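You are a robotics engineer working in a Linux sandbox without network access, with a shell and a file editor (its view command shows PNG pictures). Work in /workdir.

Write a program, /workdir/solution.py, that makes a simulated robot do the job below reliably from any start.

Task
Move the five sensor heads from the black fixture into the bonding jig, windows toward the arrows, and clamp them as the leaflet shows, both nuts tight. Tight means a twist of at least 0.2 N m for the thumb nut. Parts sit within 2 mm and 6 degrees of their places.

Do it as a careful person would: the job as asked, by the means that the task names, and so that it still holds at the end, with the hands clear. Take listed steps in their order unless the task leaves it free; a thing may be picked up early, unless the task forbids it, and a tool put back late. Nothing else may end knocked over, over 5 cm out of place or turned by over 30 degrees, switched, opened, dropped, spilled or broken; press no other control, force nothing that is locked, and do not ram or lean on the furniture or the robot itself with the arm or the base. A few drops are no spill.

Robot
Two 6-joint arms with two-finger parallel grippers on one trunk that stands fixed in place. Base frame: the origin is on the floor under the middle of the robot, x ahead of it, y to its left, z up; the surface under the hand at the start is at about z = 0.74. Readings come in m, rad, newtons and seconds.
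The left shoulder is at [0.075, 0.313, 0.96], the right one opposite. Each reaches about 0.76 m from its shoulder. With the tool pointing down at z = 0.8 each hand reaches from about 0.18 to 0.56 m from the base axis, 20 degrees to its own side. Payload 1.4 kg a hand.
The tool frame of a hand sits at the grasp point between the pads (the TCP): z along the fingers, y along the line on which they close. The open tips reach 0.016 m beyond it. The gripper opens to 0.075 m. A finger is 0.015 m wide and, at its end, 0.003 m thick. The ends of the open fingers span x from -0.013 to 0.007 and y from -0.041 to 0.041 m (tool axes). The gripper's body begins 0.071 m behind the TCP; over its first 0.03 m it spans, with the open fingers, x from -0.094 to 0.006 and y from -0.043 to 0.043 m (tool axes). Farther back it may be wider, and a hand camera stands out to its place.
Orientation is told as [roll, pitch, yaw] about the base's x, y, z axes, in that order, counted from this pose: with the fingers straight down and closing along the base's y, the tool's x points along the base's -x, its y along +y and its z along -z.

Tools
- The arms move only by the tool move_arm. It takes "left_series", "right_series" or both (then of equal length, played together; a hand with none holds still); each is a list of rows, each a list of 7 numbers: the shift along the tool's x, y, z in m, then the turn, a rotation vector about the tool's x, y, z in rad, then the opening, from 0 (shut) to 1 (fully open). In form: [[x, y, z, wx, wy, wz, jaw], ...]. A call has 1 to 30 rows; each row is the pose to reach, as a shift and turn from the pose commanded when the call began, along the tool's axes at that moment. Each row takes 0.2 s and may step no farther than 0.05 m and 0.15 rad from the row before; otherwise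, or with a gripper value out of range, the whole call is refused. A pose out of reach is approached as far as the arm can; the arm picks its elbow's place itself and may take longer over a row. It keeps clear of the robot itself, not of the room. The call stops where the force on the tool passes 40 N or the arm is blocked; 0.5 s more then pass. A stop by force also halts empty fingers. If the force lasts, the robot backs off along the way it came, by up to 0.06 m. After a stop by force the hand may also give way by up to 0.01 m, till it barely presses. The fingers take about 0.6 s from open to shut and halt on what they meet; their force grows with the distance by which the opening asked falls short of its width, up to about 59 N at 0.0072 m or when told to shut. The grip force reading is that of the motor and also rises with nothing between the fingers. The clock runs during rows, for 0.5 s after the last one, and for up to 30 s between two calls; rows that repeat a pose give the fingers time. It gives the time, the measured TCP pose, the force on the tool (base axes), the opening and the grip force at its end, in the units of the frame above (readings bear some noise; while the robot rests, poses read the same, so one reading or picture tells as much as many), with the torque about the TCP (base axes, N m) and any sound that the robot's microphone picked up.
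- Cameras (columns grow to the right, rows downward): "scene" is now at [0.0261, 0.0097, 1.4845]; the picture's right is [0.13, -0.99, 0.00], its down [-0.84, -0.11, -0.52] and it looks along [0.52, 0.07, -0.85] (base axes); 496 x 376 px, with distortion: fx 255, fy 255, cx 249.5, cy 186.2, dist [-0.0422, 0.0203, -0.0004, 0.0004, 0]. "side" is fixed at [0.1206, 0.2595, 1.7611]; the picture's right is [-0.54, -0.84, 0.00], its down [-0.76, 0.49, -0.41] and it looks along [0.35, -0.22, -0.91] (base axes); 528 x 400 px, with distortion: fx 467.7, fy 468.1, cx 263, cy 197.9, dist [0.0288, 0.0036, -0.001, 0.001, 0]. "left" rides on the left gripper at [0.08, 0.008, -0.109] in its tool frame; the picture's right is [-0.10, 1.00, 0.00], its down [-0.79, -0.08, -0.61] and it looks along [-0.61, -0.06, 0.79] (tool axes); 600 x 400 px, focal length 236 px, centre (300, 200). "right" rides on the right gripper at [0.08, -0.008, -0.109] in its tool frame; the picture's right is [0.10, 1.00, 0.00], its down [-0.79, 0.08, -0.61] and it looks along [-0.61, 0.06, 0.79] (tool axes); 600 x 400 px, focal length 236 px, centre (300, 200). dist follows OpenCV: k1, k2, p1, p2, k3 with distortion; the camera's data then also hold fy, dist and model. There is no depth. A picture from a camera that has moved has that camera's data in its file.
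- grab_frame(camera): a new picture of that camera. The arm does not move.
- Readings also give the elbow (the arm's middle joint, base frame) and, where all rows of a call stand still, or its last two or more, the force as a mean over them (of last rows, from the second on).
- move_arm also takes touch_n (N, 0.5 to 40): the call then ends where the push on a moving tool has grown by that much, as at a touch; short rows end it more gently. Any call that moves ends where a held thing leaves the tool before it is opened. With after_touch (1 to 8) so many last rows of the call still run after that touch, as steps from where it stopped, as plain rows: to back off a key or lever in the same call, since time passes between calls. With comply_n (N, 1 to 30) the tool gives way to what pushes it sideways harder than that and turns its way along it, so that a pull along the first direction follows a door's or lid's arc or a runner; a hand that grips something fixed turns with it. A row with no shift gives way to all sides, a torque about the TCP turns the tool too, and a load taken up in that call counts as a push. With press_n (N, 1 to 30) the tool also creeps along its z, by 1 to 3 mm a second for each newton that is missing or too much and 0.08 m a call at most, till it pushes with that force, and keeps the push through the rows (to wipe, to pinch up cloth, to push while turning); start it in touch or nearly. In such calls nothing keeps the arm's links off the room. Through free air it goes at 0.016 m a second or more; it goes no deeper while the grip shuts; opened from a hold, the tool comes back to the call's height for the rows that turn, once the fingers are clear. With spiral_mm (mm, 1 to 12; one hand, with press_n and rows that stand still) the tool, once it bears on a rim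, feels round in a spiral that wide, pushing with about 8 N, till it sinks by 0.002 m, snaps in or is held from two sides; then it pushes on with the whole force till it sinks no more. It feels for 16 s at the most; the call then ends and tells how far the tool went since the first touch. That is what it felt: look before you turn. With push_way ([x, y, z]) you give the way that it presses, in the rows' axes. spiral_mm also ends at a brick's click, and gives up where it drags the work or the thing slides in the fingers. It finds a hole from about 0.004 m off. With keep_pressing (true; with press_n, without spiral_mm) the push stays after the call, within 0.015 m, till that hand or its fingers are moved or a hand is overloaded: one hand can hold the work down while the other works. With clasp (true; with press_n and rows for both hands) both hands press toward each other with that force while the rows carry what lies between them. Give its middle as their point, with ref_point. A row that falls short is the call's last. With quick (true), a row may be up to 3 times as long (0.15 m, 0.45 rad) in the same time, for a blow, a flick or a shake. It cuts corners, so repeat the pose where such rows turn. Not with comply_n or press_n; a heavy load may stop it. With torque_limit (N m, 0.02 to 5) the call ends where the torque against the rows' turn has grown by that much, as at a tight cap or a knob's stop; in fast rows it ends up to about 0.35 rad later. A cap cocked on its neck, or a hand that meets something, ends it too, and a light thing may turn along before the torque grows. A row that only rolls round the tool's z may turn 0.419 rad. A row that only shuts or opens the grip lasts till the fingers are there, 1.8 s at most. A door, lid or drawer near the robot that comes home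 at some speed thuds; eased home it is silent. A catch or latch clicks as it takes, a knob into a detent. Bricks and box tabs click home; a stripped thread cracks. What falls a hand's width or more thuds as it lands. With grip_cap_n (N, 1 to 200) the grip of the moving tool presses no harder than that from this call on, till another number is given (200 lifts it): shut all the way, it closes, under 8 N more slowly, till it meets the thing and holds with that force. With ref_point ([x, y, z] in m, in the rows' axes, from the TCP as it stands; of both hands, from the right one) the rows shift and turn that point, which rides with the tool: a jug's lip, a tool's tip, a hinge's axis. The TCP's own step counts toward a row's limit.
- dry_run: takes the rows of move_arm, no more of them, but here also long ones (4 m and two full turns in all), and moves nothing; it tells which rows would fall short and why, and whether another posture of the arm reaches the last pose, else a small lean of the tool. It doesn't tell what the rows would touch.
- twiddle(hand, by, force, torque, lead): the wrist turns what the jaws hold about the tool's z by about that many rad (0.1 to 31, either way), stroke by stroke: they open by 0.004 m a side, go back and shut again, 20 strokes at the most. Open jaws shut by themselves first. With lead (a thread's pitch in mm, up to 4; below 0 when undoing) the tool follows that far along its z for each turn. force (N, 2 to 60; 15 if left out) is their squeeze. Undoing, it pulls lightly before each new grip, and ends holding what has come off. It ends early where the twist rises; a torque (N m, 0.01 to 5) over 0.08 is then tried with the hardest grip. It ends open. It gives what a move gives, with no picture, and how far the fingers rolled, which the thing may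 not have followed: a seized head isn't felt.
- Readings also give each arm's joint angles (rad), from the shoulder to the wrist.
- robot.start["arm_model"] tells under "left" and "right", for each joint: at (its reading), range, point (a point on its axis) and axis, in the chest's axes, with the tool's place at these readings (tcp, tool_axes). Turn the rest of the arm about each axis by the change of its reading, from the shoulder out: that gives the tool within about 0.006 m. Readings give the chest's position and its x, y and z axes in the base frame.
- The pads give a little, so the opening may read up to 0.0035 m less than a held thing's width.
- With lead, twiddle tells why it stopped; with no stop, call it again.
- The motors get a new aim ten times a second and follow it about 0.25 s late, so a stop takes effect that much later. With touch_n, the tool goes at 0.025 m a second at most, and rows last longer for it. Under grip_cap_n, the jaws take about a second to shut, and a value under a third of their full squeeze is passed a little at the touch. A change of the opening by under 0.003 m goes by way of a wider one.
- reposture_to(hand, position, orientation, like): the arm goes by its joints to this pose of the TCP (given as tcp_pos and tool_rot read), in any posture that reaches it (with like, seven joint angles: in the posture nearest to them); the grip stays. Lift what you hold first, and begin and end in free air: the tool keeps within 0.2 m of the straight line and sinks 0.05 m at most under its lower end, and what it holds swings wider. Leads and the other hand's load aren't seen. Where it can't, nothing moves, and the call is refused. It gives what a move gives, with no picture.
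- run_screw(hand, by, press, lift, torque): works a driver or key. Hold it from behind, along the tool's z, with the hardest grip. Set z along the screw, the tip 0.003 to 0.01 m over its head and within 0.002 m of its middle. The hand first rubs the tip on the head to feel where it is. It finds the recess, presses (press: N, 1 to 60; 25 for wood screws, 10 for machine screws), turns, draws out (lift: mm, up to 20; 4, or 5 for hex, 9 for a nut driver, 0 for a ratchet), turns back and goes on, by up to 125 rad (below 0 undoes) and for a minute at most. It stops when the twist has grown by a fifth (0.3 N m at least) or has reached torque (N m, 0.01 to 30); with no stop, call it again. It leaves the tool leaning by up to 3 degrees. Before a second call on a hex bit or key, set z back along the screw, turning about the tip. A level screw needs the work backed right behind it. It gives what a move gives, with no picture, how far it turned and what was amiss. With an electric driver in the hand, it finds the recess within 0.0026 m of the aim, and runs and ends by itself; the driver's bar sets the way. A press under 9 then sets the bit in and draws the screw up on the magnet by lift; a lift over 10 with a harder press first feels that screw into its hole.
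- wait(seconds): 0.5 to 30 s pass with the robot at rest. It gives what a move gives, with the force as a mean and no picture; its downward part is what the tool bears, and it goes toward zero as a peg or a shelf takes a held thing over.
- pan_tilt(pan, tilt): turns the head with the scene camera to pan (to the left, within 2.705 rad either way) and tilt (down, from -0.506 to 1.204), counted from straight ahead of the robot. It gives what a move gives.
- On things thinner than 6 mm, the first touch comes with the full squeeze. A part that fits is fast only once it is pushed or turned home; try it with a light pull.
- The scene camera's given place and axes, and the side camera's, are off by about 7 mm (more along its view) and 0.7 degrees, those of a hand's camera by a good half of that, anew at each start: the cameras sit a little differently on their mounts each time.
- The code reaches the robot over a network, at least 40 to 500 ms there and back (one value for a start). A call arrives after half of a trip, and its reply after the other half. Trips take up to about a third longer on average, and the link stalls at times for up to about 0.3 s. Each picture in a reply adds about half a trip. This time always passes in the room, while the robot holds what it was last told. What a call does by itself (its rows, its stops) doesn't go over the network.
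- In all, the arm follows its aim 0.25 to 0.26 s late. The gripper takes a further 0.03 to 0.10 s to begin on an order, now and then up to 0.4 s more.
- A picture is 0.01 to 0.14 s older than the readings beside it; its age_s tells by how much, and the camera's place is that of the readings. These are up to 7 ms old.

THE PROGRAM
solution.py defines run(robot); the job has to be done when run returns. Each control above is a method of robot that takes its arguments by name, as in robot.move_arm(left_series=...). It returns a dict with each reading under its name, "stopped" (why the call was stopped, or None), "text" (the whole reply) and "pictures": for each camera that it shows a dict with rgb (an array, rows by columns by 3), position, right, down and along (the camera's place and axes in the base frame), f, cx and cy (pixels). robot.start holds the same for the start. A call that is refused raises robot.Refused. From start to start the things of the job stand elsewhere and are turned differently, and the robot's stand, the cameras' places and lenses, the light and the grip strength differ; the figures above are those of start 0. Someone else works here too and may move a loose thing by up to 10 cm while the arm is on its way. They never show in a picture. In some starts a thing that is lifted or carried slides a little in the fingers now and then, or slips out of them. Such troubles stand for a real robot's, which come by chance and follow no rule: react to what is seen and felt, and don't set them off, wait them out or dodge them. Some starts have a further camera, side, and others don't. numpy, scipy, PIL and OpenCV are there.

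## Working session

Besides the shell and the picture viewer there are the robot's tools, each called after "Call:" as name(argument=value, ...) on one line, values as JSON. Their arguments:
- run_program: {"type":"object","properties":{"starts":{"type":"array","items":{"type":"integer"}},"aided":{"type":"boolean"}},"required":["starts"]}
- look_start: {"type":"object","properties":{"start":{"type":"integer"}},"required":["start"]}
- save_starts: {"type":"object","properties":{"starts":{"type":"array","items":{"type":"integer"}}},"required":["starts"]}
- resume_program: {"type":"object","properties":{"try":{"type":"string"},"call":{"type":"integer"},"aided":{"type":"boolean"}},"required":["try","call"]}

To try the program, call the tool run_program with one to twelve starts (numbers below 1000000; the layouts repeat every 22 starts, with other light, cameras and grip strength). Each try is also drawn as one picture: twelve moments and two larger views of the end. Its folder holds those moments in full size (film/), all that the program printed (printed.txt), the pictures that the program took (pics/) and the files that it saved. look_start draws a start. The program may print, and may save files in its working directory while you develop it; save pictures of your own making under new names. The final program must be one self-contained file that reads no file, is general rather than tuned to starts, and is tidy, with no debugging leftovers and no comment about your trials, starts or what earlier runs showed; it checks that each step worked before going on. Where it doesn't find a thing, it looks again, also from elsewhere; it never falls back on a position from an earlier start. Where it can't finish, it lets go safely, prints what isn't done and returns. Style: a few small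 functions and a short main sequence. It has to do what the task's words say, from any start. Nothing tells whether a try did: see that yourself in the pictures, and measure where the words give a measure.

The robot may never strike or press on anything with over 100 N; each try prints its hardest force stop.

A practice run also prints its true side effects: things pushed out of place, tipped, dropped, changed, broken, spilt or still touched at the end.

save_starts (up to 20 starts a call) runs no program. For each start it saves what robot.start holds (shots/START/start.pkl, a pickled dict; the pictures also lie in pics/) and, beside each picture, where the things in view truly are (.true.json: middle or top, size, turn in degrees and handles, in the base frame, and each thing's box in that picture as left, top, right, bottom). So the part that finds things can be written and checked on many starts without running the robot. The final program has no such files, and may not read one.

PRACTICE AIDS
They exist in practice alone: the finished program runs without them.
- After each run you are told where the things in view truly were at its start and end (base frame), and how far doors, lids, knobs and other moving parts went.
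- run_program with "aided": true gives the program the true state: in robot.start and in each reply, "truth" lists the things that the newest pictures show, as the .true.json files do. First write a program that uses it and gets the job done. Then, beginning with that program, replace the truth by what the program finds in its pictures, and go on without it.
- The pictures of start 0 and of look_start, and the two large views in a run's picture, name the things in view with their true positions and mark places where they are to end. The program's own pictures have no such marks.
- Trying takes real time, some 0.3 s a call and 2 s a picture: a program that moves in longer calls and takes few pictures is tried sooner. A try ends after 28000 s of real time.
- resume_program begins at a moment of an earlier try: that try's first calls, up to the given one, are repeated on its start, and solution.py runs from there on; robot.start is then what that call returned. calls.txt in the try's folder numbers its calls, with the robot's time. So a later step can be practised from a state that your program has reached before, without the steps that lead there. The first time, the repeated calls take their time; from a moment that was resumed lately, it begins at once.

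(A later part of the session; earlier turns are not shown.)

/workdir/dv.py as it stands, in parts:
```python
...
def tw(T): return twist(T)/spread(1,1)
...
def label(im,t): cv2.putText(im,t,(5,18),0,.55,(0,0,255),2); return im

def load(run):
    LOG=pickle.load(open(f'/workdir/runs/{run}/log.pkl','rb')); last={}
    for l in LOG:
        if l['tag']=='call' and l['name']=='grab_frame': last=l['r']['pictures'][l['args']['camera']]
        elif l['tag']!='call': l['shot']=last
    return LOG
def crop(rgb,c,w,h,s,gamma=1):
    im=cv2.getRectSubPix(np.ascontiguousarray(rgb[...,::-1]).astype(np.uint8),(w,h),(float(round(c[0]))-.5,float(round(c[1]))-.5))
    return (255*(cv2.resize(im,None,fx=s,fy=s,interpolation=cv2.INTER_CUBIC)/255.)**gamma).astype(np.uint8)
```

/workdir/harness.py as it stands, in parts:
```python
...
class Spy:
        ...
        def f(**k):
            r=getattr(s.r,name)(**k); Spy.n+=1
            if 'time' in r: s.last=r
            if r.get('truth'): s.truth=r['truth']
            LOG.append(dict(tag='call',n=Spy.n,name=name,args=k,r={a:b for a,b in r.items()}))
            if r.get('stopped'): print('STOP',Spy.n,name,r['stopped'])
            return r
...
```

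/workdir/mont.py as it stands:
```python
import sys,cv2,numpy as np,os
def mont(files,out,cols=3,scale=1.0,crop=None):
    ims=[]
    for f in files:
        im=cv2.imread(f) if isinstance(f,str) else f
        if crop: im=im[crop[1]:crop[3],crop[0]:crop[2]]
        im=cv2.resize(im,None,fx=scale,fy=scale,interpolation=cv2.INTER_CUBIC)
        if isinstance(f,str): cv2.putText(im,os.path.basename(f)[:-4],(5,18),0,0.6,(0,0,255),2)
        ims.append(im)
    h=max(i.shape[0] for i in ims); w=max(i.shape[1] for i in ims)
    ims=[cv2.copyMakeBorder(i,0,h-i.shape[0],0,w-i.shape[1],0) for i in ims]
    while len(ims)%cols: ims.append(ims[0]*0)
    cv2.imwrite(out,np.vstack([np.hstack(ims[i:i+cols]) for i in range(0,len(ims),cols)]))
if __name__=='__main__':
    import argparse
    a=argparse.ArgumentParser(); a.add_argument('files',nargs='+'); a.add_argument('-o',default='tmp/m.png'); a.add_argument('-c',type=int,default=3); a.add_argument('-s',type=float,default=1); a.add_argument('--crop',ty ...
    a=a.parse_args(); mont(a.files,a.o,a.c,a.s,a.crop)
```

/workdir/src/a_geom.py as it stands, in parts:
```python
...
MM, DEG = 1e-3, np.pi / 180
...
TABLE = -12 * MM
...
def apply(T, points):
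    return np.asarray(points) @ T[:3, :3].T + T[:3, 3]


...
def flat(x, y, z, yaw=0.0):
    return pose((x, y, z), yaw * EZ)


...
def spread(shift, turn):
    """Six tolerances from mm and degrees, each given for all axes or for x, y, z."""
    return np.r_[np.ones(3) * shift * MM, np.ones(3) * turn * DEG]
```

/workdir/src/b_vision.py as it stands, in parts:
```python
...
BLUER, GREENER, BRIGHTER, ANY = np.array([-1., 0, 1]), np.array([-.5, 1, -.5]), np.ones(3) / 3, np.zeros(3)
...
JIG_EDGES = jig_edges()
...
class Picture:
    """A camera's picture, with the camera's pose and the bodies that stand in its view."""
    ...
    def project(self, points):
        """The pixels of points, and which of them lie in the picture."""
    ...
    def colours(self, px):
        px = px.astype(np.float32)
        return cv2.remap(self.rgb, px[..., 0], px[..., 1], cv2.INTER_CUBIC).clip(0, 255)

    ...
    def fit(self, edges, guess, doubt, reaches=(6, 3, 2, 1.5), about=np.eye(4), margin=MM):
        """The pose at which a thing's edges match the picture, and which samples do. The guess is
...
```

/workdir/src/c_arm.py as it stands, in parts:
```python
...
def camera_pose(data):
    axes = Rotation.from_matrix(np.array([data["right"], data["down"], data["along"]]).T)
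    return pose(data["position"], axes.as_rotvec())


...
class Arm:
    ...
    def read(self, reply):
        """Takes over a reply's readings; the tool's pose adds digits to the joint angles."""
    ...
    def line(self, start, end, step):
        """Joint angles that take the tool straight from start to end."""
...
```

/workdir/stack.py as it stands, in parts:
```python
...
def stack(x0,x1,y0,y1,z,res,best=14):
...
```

View /workdir/tmp/a.png

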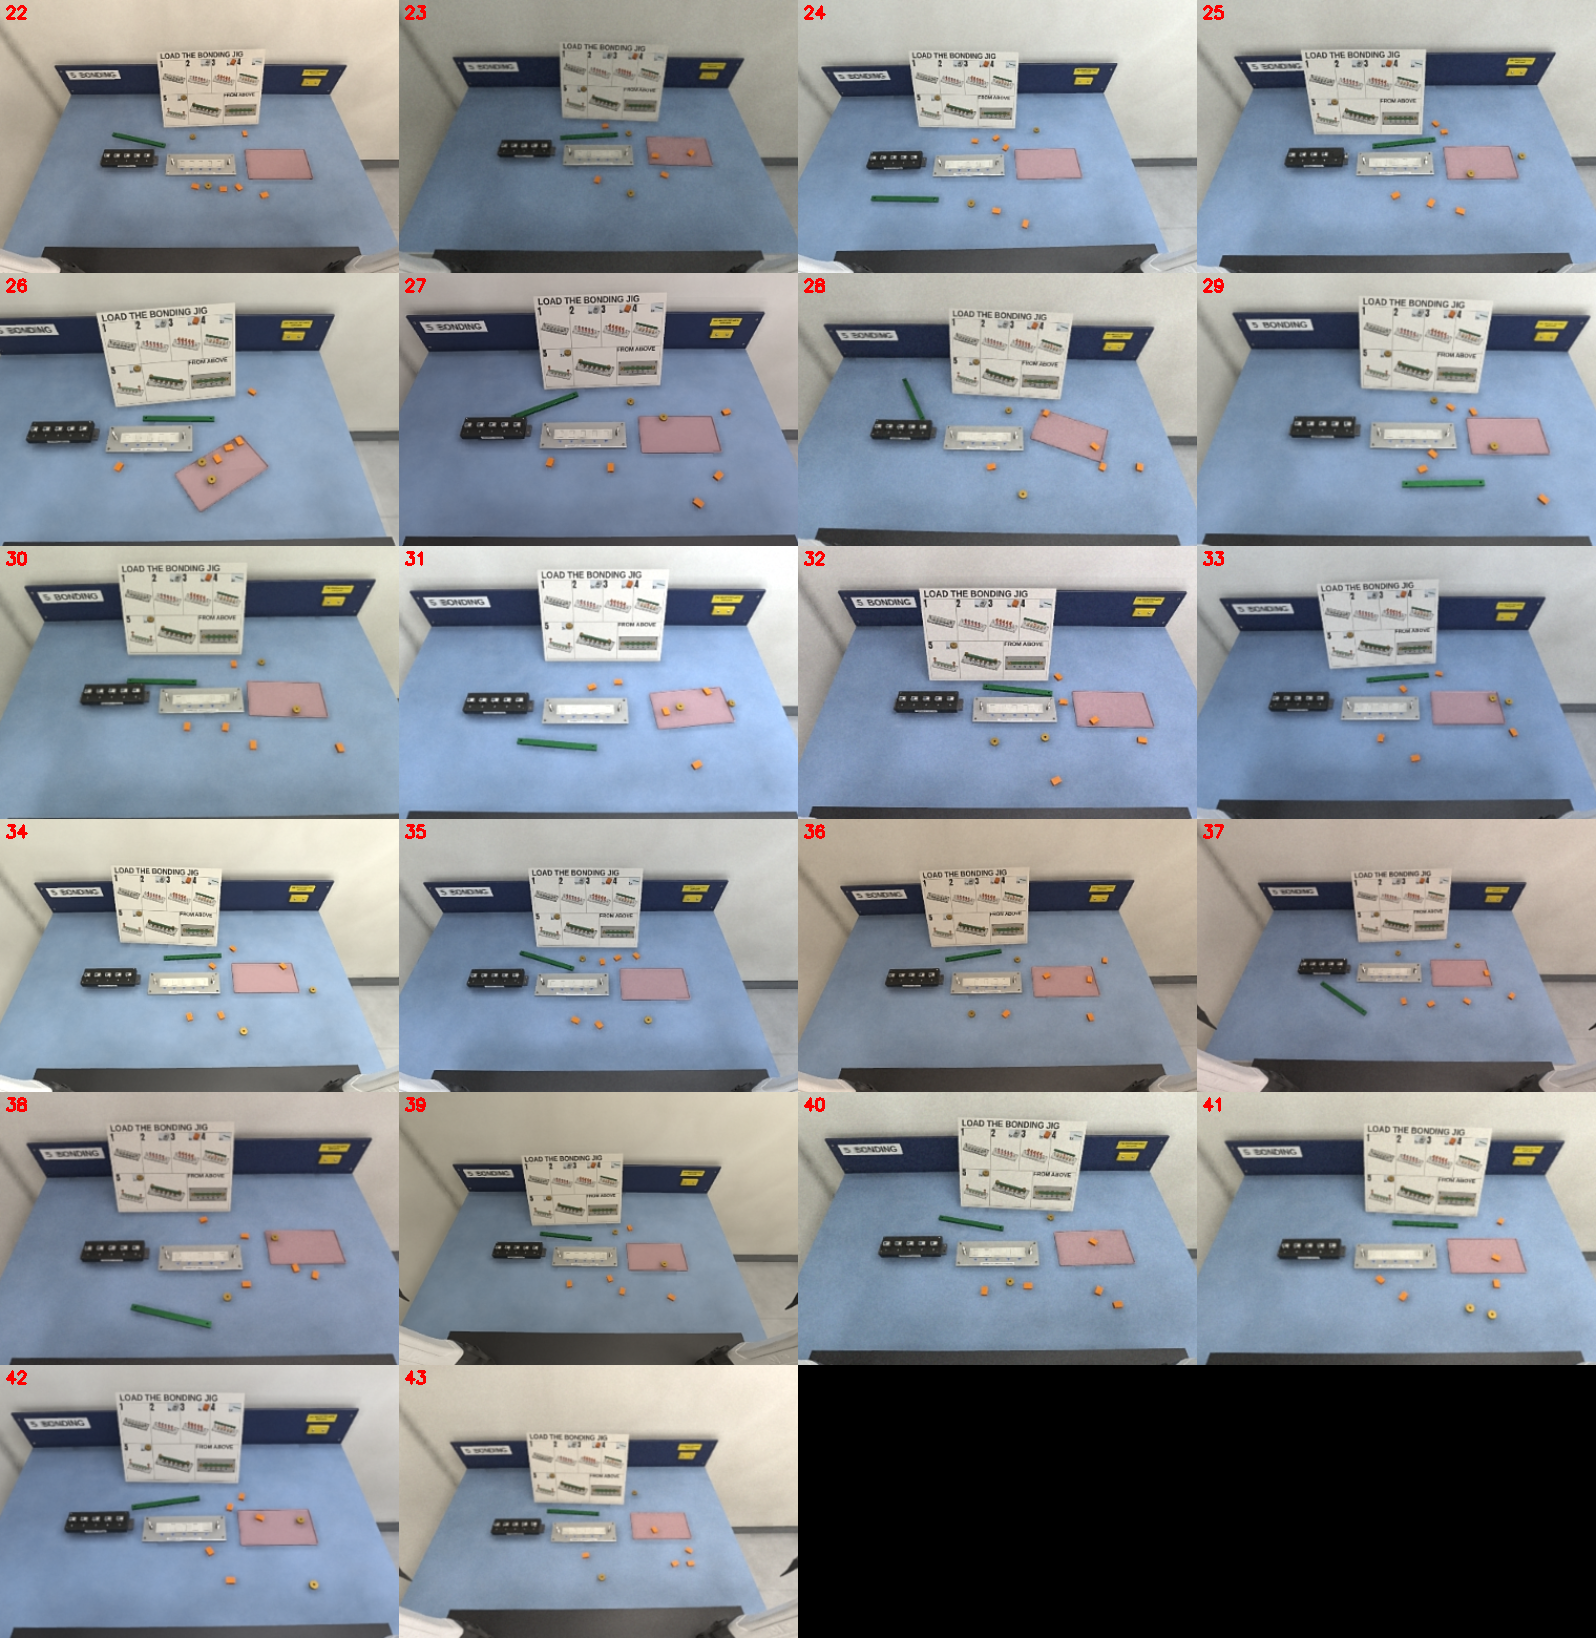

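```bash
cd /workdir && cat > tmp/r10.py <<'EOF'
exec(open('dv.py').read())
LOG=load('014_start37'); ims=[]
for l in LOG:
    if l['tag']=='call' and l['n']<=37:
        r=l['r']
        if l['name']=='grab_frame':
            if l['n']<22: ims.append(label(r['pictures'][l['args']['camera']]['rgb'][...,::-1].copy(),str(l['n'])))
        elif l['n']<24 or l['n']>33: print(l['n'],l['name'],len(l['args'].get('right_series',[])),r['right_tcp_pos'],r['right_tool_rot'],r['right_joint angles'],r['text'][:200] if not r['text'].startswith('time') else '', [t for t in r['text'].split('\n') if 'short' in t or 'reach' in t])
mont(ims,'tmp/a.png',4,.6)
print([l for l in LOG if l['tag']=='cal'][0]['errors']*1000)
EOF
python3 tmp/r10.py
```

```text
1 reposture_to 0 [0.2578, -0.0816, 0.9966] [0.012, 0.002, 0.016] [0.731, 0.202, 0.0, 1.536, 1.396, 1.56, 0.714]  []
2 reposture_to 0 [0.1909, -0.5492, 0.9574] [-0.003, 0.024, -1.019] [-1.075, 0.227, 0.0, 1.665, 1.272, 1.574, -0.056]  []
3 pan_tilt 0 [0.1899, -0.5496, 0.9576] [-0.002, 0.023, -1.01] [-1.079, 0.227, 0.0, 1.665, 1.272, 1.574, -0.066]  []
5 move_arm 11 [0.3571, -0.2035, 0.9065] [-0.044, -0.187, -0.26] [0.311, 0.206, 0.0, 1.876, 0.925, 1.707, 0.567]  []
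6 move_arm 11 [0.4749, 0.0326, 0.8785] [0.012, -0.363, 0.232] [0.686, 0.977, 0.0, 0.787, 1.044, 1.716, 0.428]  []
8 move_arm 8 [0.494, 0.0566, 0.8561] [0.03, -0.436, -0.063] [0.719, 1.152, 0.0, 0.548, 1.101, 1.85, 0.728]  []
10 move_arm 12 [0.5016, 0.0423, 0.8171] [0.014, -0.606, 0.208] [0.705, 0.908, 0.0, 1.23, 0.452, 1.834, 0.419]  []
12 move_arm 11 [0.5134, 0.0241, 0.8399] [-0.002, -0.409, 0.611] [0.621, 1.058, 0.0, 0.798, 0.876, 1.576, 0.01]  []
14 move_arm 10 [0.526, 0.0036, 0.8154] [0.006, -0.483, 1.108] [0.539, 1.028, 0.0, 0.965, 0.737, 1.314, -0.517]  []
16 move_arm 10 [0.5409, -0.0128, 0.8418] [0.003, -0.473, 1.444] [0.483, 1.218, 0.0, 0.475, 1.166, 1.185, -0.906]  []
18 move_arm 15 [0.5211, -0.0247, 0.817] [0.103, -0.405, 1.382] [0.482, 1.236, 0.0, 0.527, 1.204, 1.192, -0.887]  []
19 move_arm 14 [0.5333, -0.0244, 0.8227] [0.082, -0.442, 1.367] [0.468, 1.251, 0.0, 0.48, 1.194, 1.176, -0.874]  ["right hand out of reach, approached as far as the arm can: row 2 (row 2: the arm can't take that pose from this posture; short by 0.022 m and 0.087 rad)"]
21 move_arm 19 [0.1963, 0.0099, 0.8504] [-0.124, -0.443, 2.861] [1.052, 0.309, 0.0, 1.995, 0.815, 1.112, -1.775]  ["right hand out of reach, approached as far as the arm can: row 11 (row 11: the arm would meet the robot's body; short by 0.023 m and 0.087 rad)"]
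22 move_arm 19 [0.4354, 0.0889, 0.8317] [-0.009, -0.405, 1.662] [0.768, 1.072, 0.0, 0.789, 1.011, 1.265, -0.85]  []
34 move_arm 13 [0.327, 0.0066, 0.7485] [-0.044, -0.047, 1.398] [0.911, 0.864, 0.0, 1.541, 0.674, 1.587, -0.485]  []
36 move_arm 16 [0.3284, 0.0091, 0.7601] [-0.091, -0.072, 1.5] [0.929, 0.803, 0.0, 1.602, 0.627, 1.609, -0.569]  []
37 move_arm 16 [0.4024, -0.2716, 0.8036] [-0.049, -0.106, 0.311] [0.12, 0.518, 0.0, 1.894, 0.616, 1.599, -0.188]  []
[ -0.27   5.69 -12.92  82.77  -0.58 -21.21   0.    29.43 -38.04   2.92  -1.28  -0.03  -1.77  -0.61   0.62   5.17   2.31   0.52  12.82  -3.58  -0.42  -0.49   1.13  -1.83]
```

View /workdir/tmp/a.png

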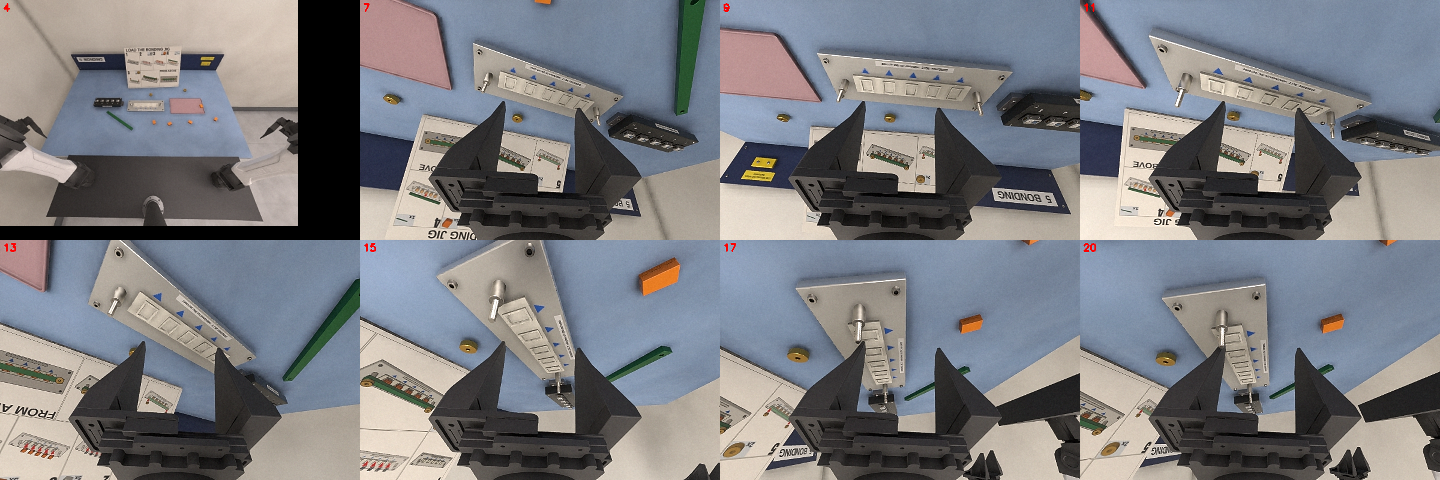

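```bash
cd /workdir && cat > tmp/r11.py <<'EOF'
exec(open('dv.py').read())
D=pickle.load(open('tmp/D.pkl','rb'))
def topview(p,z,x=(-.32,.36),y=(-.7,.62),res=.002):
    X,Y=np.meshgrid(np.arange(*x,res),np.arange(*y,res),indexing='ij'); P=np.stack([X,Y,X*0+z],-1)
    px,ok=p.project(P); return P,np.log(p.colours(px)+12),ok
st={}; ims=[]
for s,d in D.items():
    p=Picture(d['scene'],inv(d['jig'])@camera_pose(d['scene']))
    best=max((p.fit(JIG_EDGES,flat(a,b,0),spread(np.array([20,20,3]),np.array([.3,.3,3])),(5,5,3,2,1.5)) for a in(-.012,0,.012) for b in(-.012,0,.012)),key=lambda f:f[1].sum())
    p.camera=inv(best[0])@p.camera; d['cam']=p.camera
    P,L,ok=topview(p,TABLE+.008); tab=np.median(L[(np.abs(P[...,0])<.2)&(np.abs(P[...,1])<.4)],0); L=L-tab
    F=np.stack([-L@BLUER,L@GREENER,L@BRIGHTER],-1)
    for t in d['truth']:
        if t['name'] in('leaflet',): continue
        c=apply(inv(d['jig']),t['centre']); c[2]+=t['size'][2]/2*.6
        l=np.log(p.colours(p.project(c[None,None]+np.array([[(a,b,0) for a in(-.003,0,.003) for b in(-.003,0,.003)]]))[0])+12)[0].mean(0)-tab
        st.setdefault(t['name'],[]).append([-l@BLUER,l@GREENER,l@BRIGHTER])
    for n,c in(('plate',(.033,.02,0)),('nest',(0,.018,.004)),('fixture',(.043,.28,.02)),('tablefar',(.2,.5,TABLE)),('tablenear',(-.2,-.1,TABLE)),('tablenear2',(-.25,.4,TABLE))):
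        l=np.log(p.colours(p.project(np.array(c)[None,None])[0])+12)[0,0]-tab; st.setdefault(n,[]).append([-l@BLUER,l@GREENER,l@BRIGHTER])
    print(s,tw(best[0]).round(1),best[1].mean().round(2),(tab@BLUER).round(2),end=' | ')
    if s in(23,25,27,31): ims+=[(np.exp(L+tab)-12).clip(0,255).astype(np.uint8)[::-1,::-1,::-1],(128+F*(70,250,90)).clip(0,255).astype(np.uint8)[::-1,::-1,::-1]]
print()
for k,v in st.items(): v=np.array(v); print(k,'min',v.min(0),'med',np.median(v,0),'max',v.max(0),'g/w',np.percentile(v[:,1]/v[:,0],(0,5,50,95,100)))
mont(ims,'tmp/a.png',2,1.15); pickle.dump(D,open('tmp/D.pkl','wb'))
EOF
python3 tmp/r11.py
```

```text
22 [ 2.6 -6.2 -1.5  0.1 -0.2 -0.3] 0.87 0.16 | 23 [-4.5  0.8 -0.8  0.  -0.1 -0.1] 0.82 0.22 | 24 [ 0.9  8.4 -6.3 -0.1  0.1  1.1] 0.75 0.27 | 25 [ 1.5  5.9  5.4 -0.  -0.1  0.5] 0.78 0.24 | 26 [ 0.4  6.4 -2.5 -0.1 -0.   0.7] 0.77 0.22 | 27 [ 5.6 -0.7  9.2 -0.1 -0.2  0.5] 0.77 0.24 | 28 [ 0.2 -3.3  0.4  0.1  0.1 -1. ] 0.72 0.25 | 29 [10.5 -2.3 -2.8  0.1  0.1 -0.4] 0.72 0.25 | 30 [-6.7 -5.2 -2.7 -0.3  0.2  1.1] 0.75 0.19 | 31 [-1.2 -7.9  1.5 -0.   0.  -0. ] 0.71 0.31 | 32 [ 6.  -6.4 -2.7  0.   0.1 -0. ] 0.78 0.27 | 33 [ 4.8  6.2  4.7 -0.  -0.4  0.4] 0.71 0.34 | 34 [ 7.3  7.5 -3.5  0.  -0.1  0.4] 0.78 0.2 | 35 [ 0.4 -3.9 -3.3 -0.1 -0.1 -0. ] 0.73 0.27 | 36 [-2.7 -6.5  9.4 -0.  -0.2  1. ] 0.76 0.12 | 37 [  4.1 -18.9   4.3   0.   -0.2  -0.4] 0.69 0.16 | 38 [-5.5 -2.1  7.   0.   0.1  0.9] 0.75 0.22 | 39 [ 0.4  7.1  1.3  0.1  0.1 -1.1] 0.74 0.15 | 40 [ 8.2 -0.1  6.4 -0.1 -0.1  0.4] 0.76 0.24 | 41 [-2.8  3.3  8.3 -0.  -0.   0.2] 0.69 0.2 | 42 [ 6.7 -1.2 -2.8 -0.1  0.   0.5] 0.72 0.28 | 43 [-7.7 11.8 -5.3 -0.   0.1  0.5] 0.68 0.16 | 
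sensor head min [ 0.2  -0.01 -0.31] med [ 0.24  0.01 -0.09] max [0.28 0.03 0.07] g/w [-0.02 -0.    0.04  0.09  0.11]
pressure pad min [ 1.05  0.05 -0.28] med [ 1.45  0.15 -0.15] max [ 1.81  0.26 -0.01] g/w [0.05 0.06 0.1  0.14 0.17]
clamp bar min [-0.05  0.44 -0.93] med [ 0.02  0.5  -0.77] max [ 0.05  0.56 -0.52] g/w [-315.2   -23.2    18.56   74.87 1058.1 ]
thumb nut min [ 0.75  0.11 -0.76] med [ 1.25  0.27 -0.42] max [ 1.55  0.41 -0.23] g/w [0.13 0.16 0.22 0.25 0.27]
kitting tray min [ 0.41 -0.11  0.07] med [ 0.41 -0.1   0.08] max [ 0.43 -0.1   0.1 ] g/w [-0.27 -0.27 -0.25 -0.24 -0.24]
plate min [0.26 0.   0.04] med [0.3  0.01 0.08] max [0.32 0.03 0.13] g/w [0.01 0.02 0.05 0.1  0.11]
nest min [0.29 0.01 0.21] med [0.32 0.02 0.31] max [0.35 0.04 0.34] g/w [0.04 0.05 0.07 0.11 0.13]
fixture min [ 0.21 -0.   -1.24] med [ 0.29  0.03 -1.1 ] max [ 0.33  0.07 -0.99] g/w [-0.01  0.    0.09  0.21  0.25]
tablefar min [-0.1  -0.02 -0.16] med [-0.07  0.   -0.13] max [-0.04  0.01 -0.06] g/w [-0.18 -0.16 -0.01  0.25  0.26]
tablenear min [-0.06 -0.04 -0.15] med [-0.04 -0.01  0.03] max [0.08 0.01 0.05] g/w [-1.71 -0.41  0.24  0.86  1.92]
tablenear2 min [-0.1  -0.01 -0.14] med [-0.07 -0.   -0.06] max [-0.05  0.01  0.07] g/w [-0.16 -0.12  0.02  0.18  0.2 ]
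```

View /workdir/tmp/a.png

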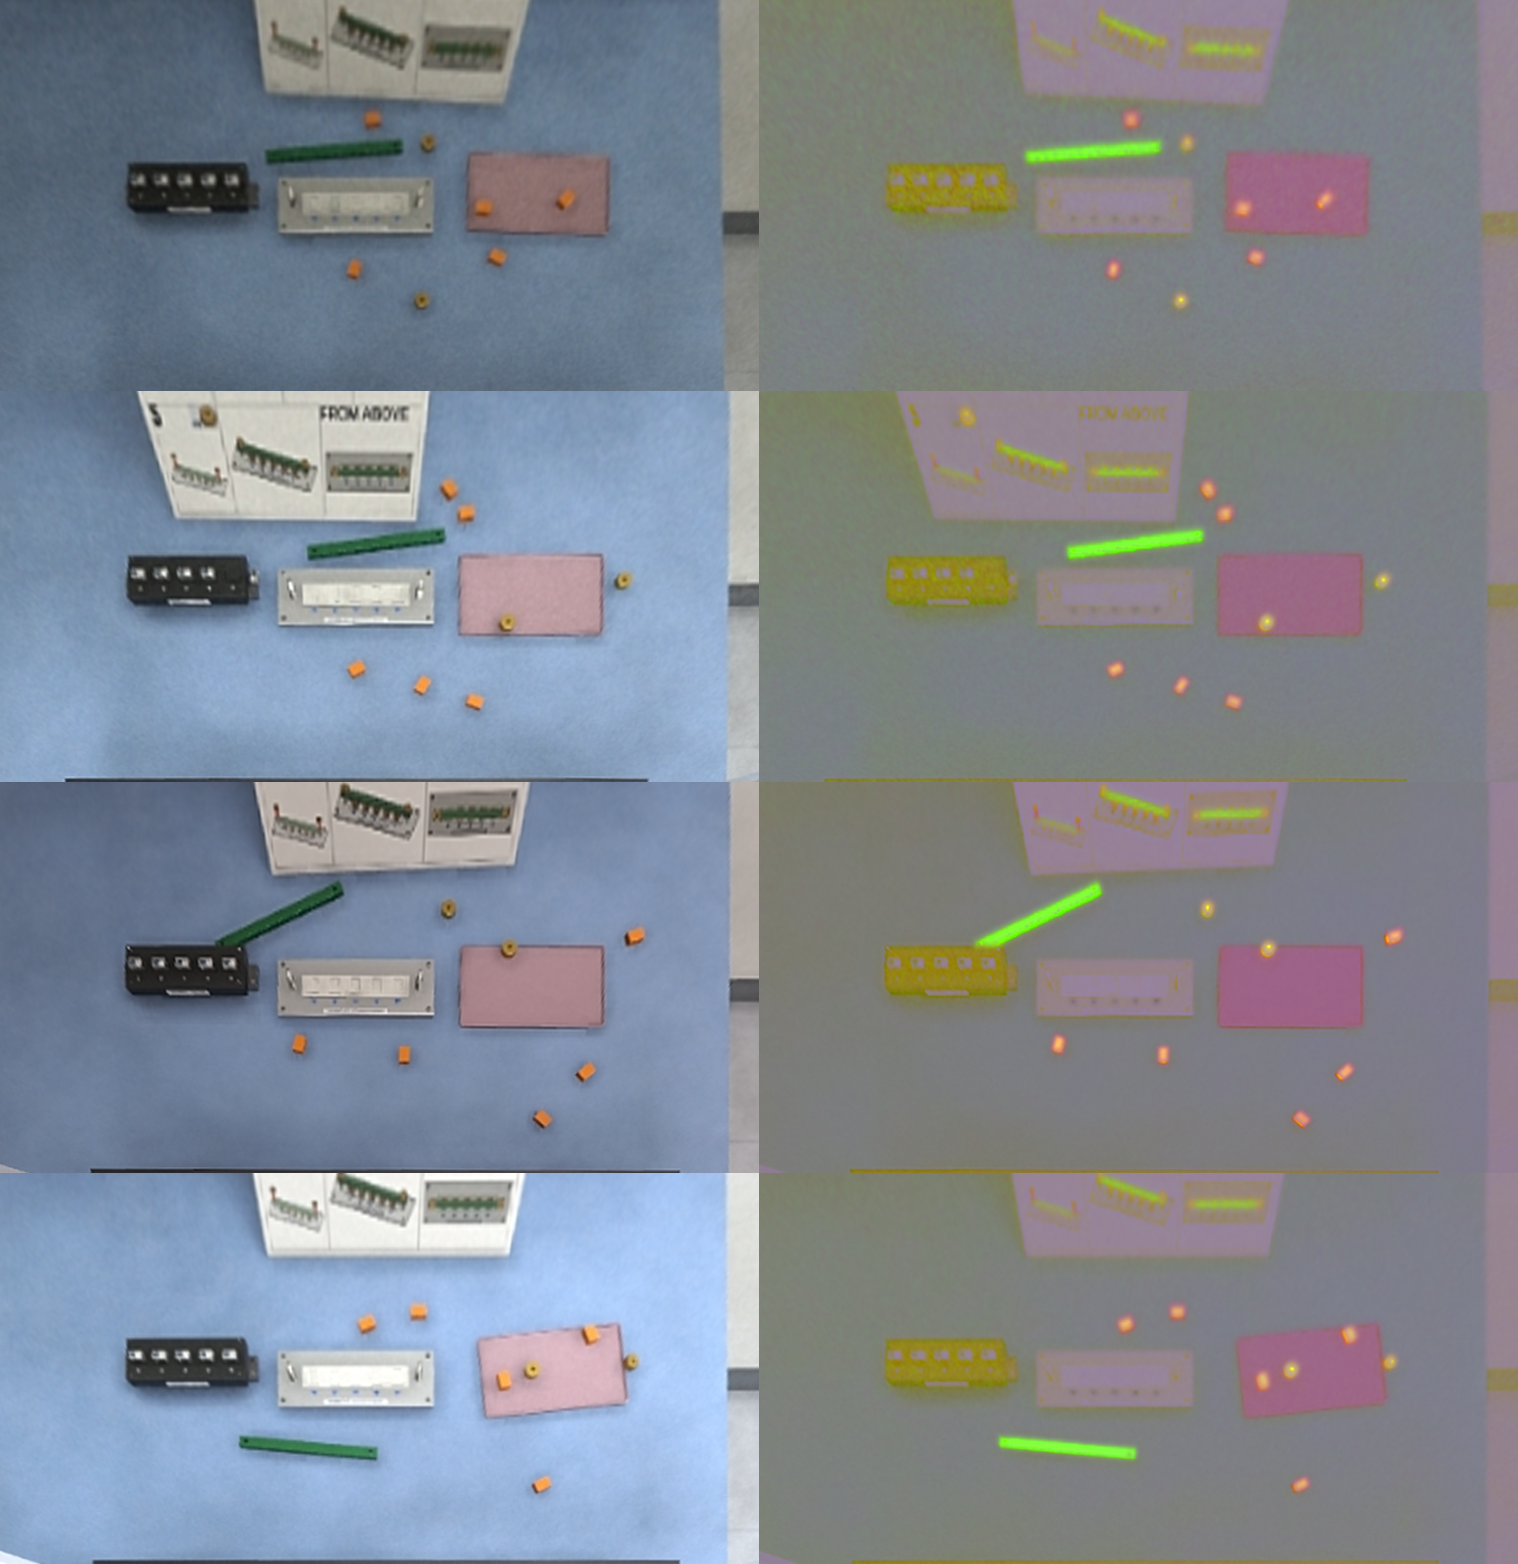

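```bash
cd /workdir && cat > tmp/r12.py <<'EOF'
exec(open('dv.py').read())
D=pickle.load(open('tmp/D.pkl','rb')); ims=[]
def rectify(p,z,x=(-25,65),y=(145,420),res=.18):
    Y,X=np.meshgrid(np.arange(y[1],y[0],-res),np.arange(x[1],x[0],-res))
    im=(255*(p.colours(p.project(np.stack([X,Y,X*0+z],-1)*MM)[0])/255)**.6).astype(np.uint8)[...,::-1].copy()
    for v in range(y[0],y[1],5): 
        u=int((y[1]-v)/res); cv2.line(im,(u,0),(u,8 if v%10 else 16),(0,0,255))
        if v%20==0: cv2.putText(im,str(v),(u-14,30),0,.45,(0,0,255))
    for v in range(x[0],x[1],5):
        u=int((x[1]-v)/res); cv2.line(im,(0,u),(8 if v%10 else 16,u),(0,0,255))
        if v%10==0: cv2.putText(im,str(v),(18,u+4),0,.45,(0,0,255))
    return im
V=[v for v in D[25]['views'] if v['what']=='sensor head']; print([(v['fixed'],v['cam'][:3,3]*1000) for v in V])
p=Picture(V[0]['shot'],V[0]['cam']); ims=[rectify(p,20),rectify(p,0)]
ims.append(crop(p.rgb,p.project(np.array([.02,.22,.01]))[0],300,110,5,.6))
mont(ims,'tmp/a.png',1)
EOF
python3 tmp/r12.py
```

```text
[(True, array([-53.74, 202.94, 174.68])), (False, array([-67.1 , 361.52, 198.06]))]
```

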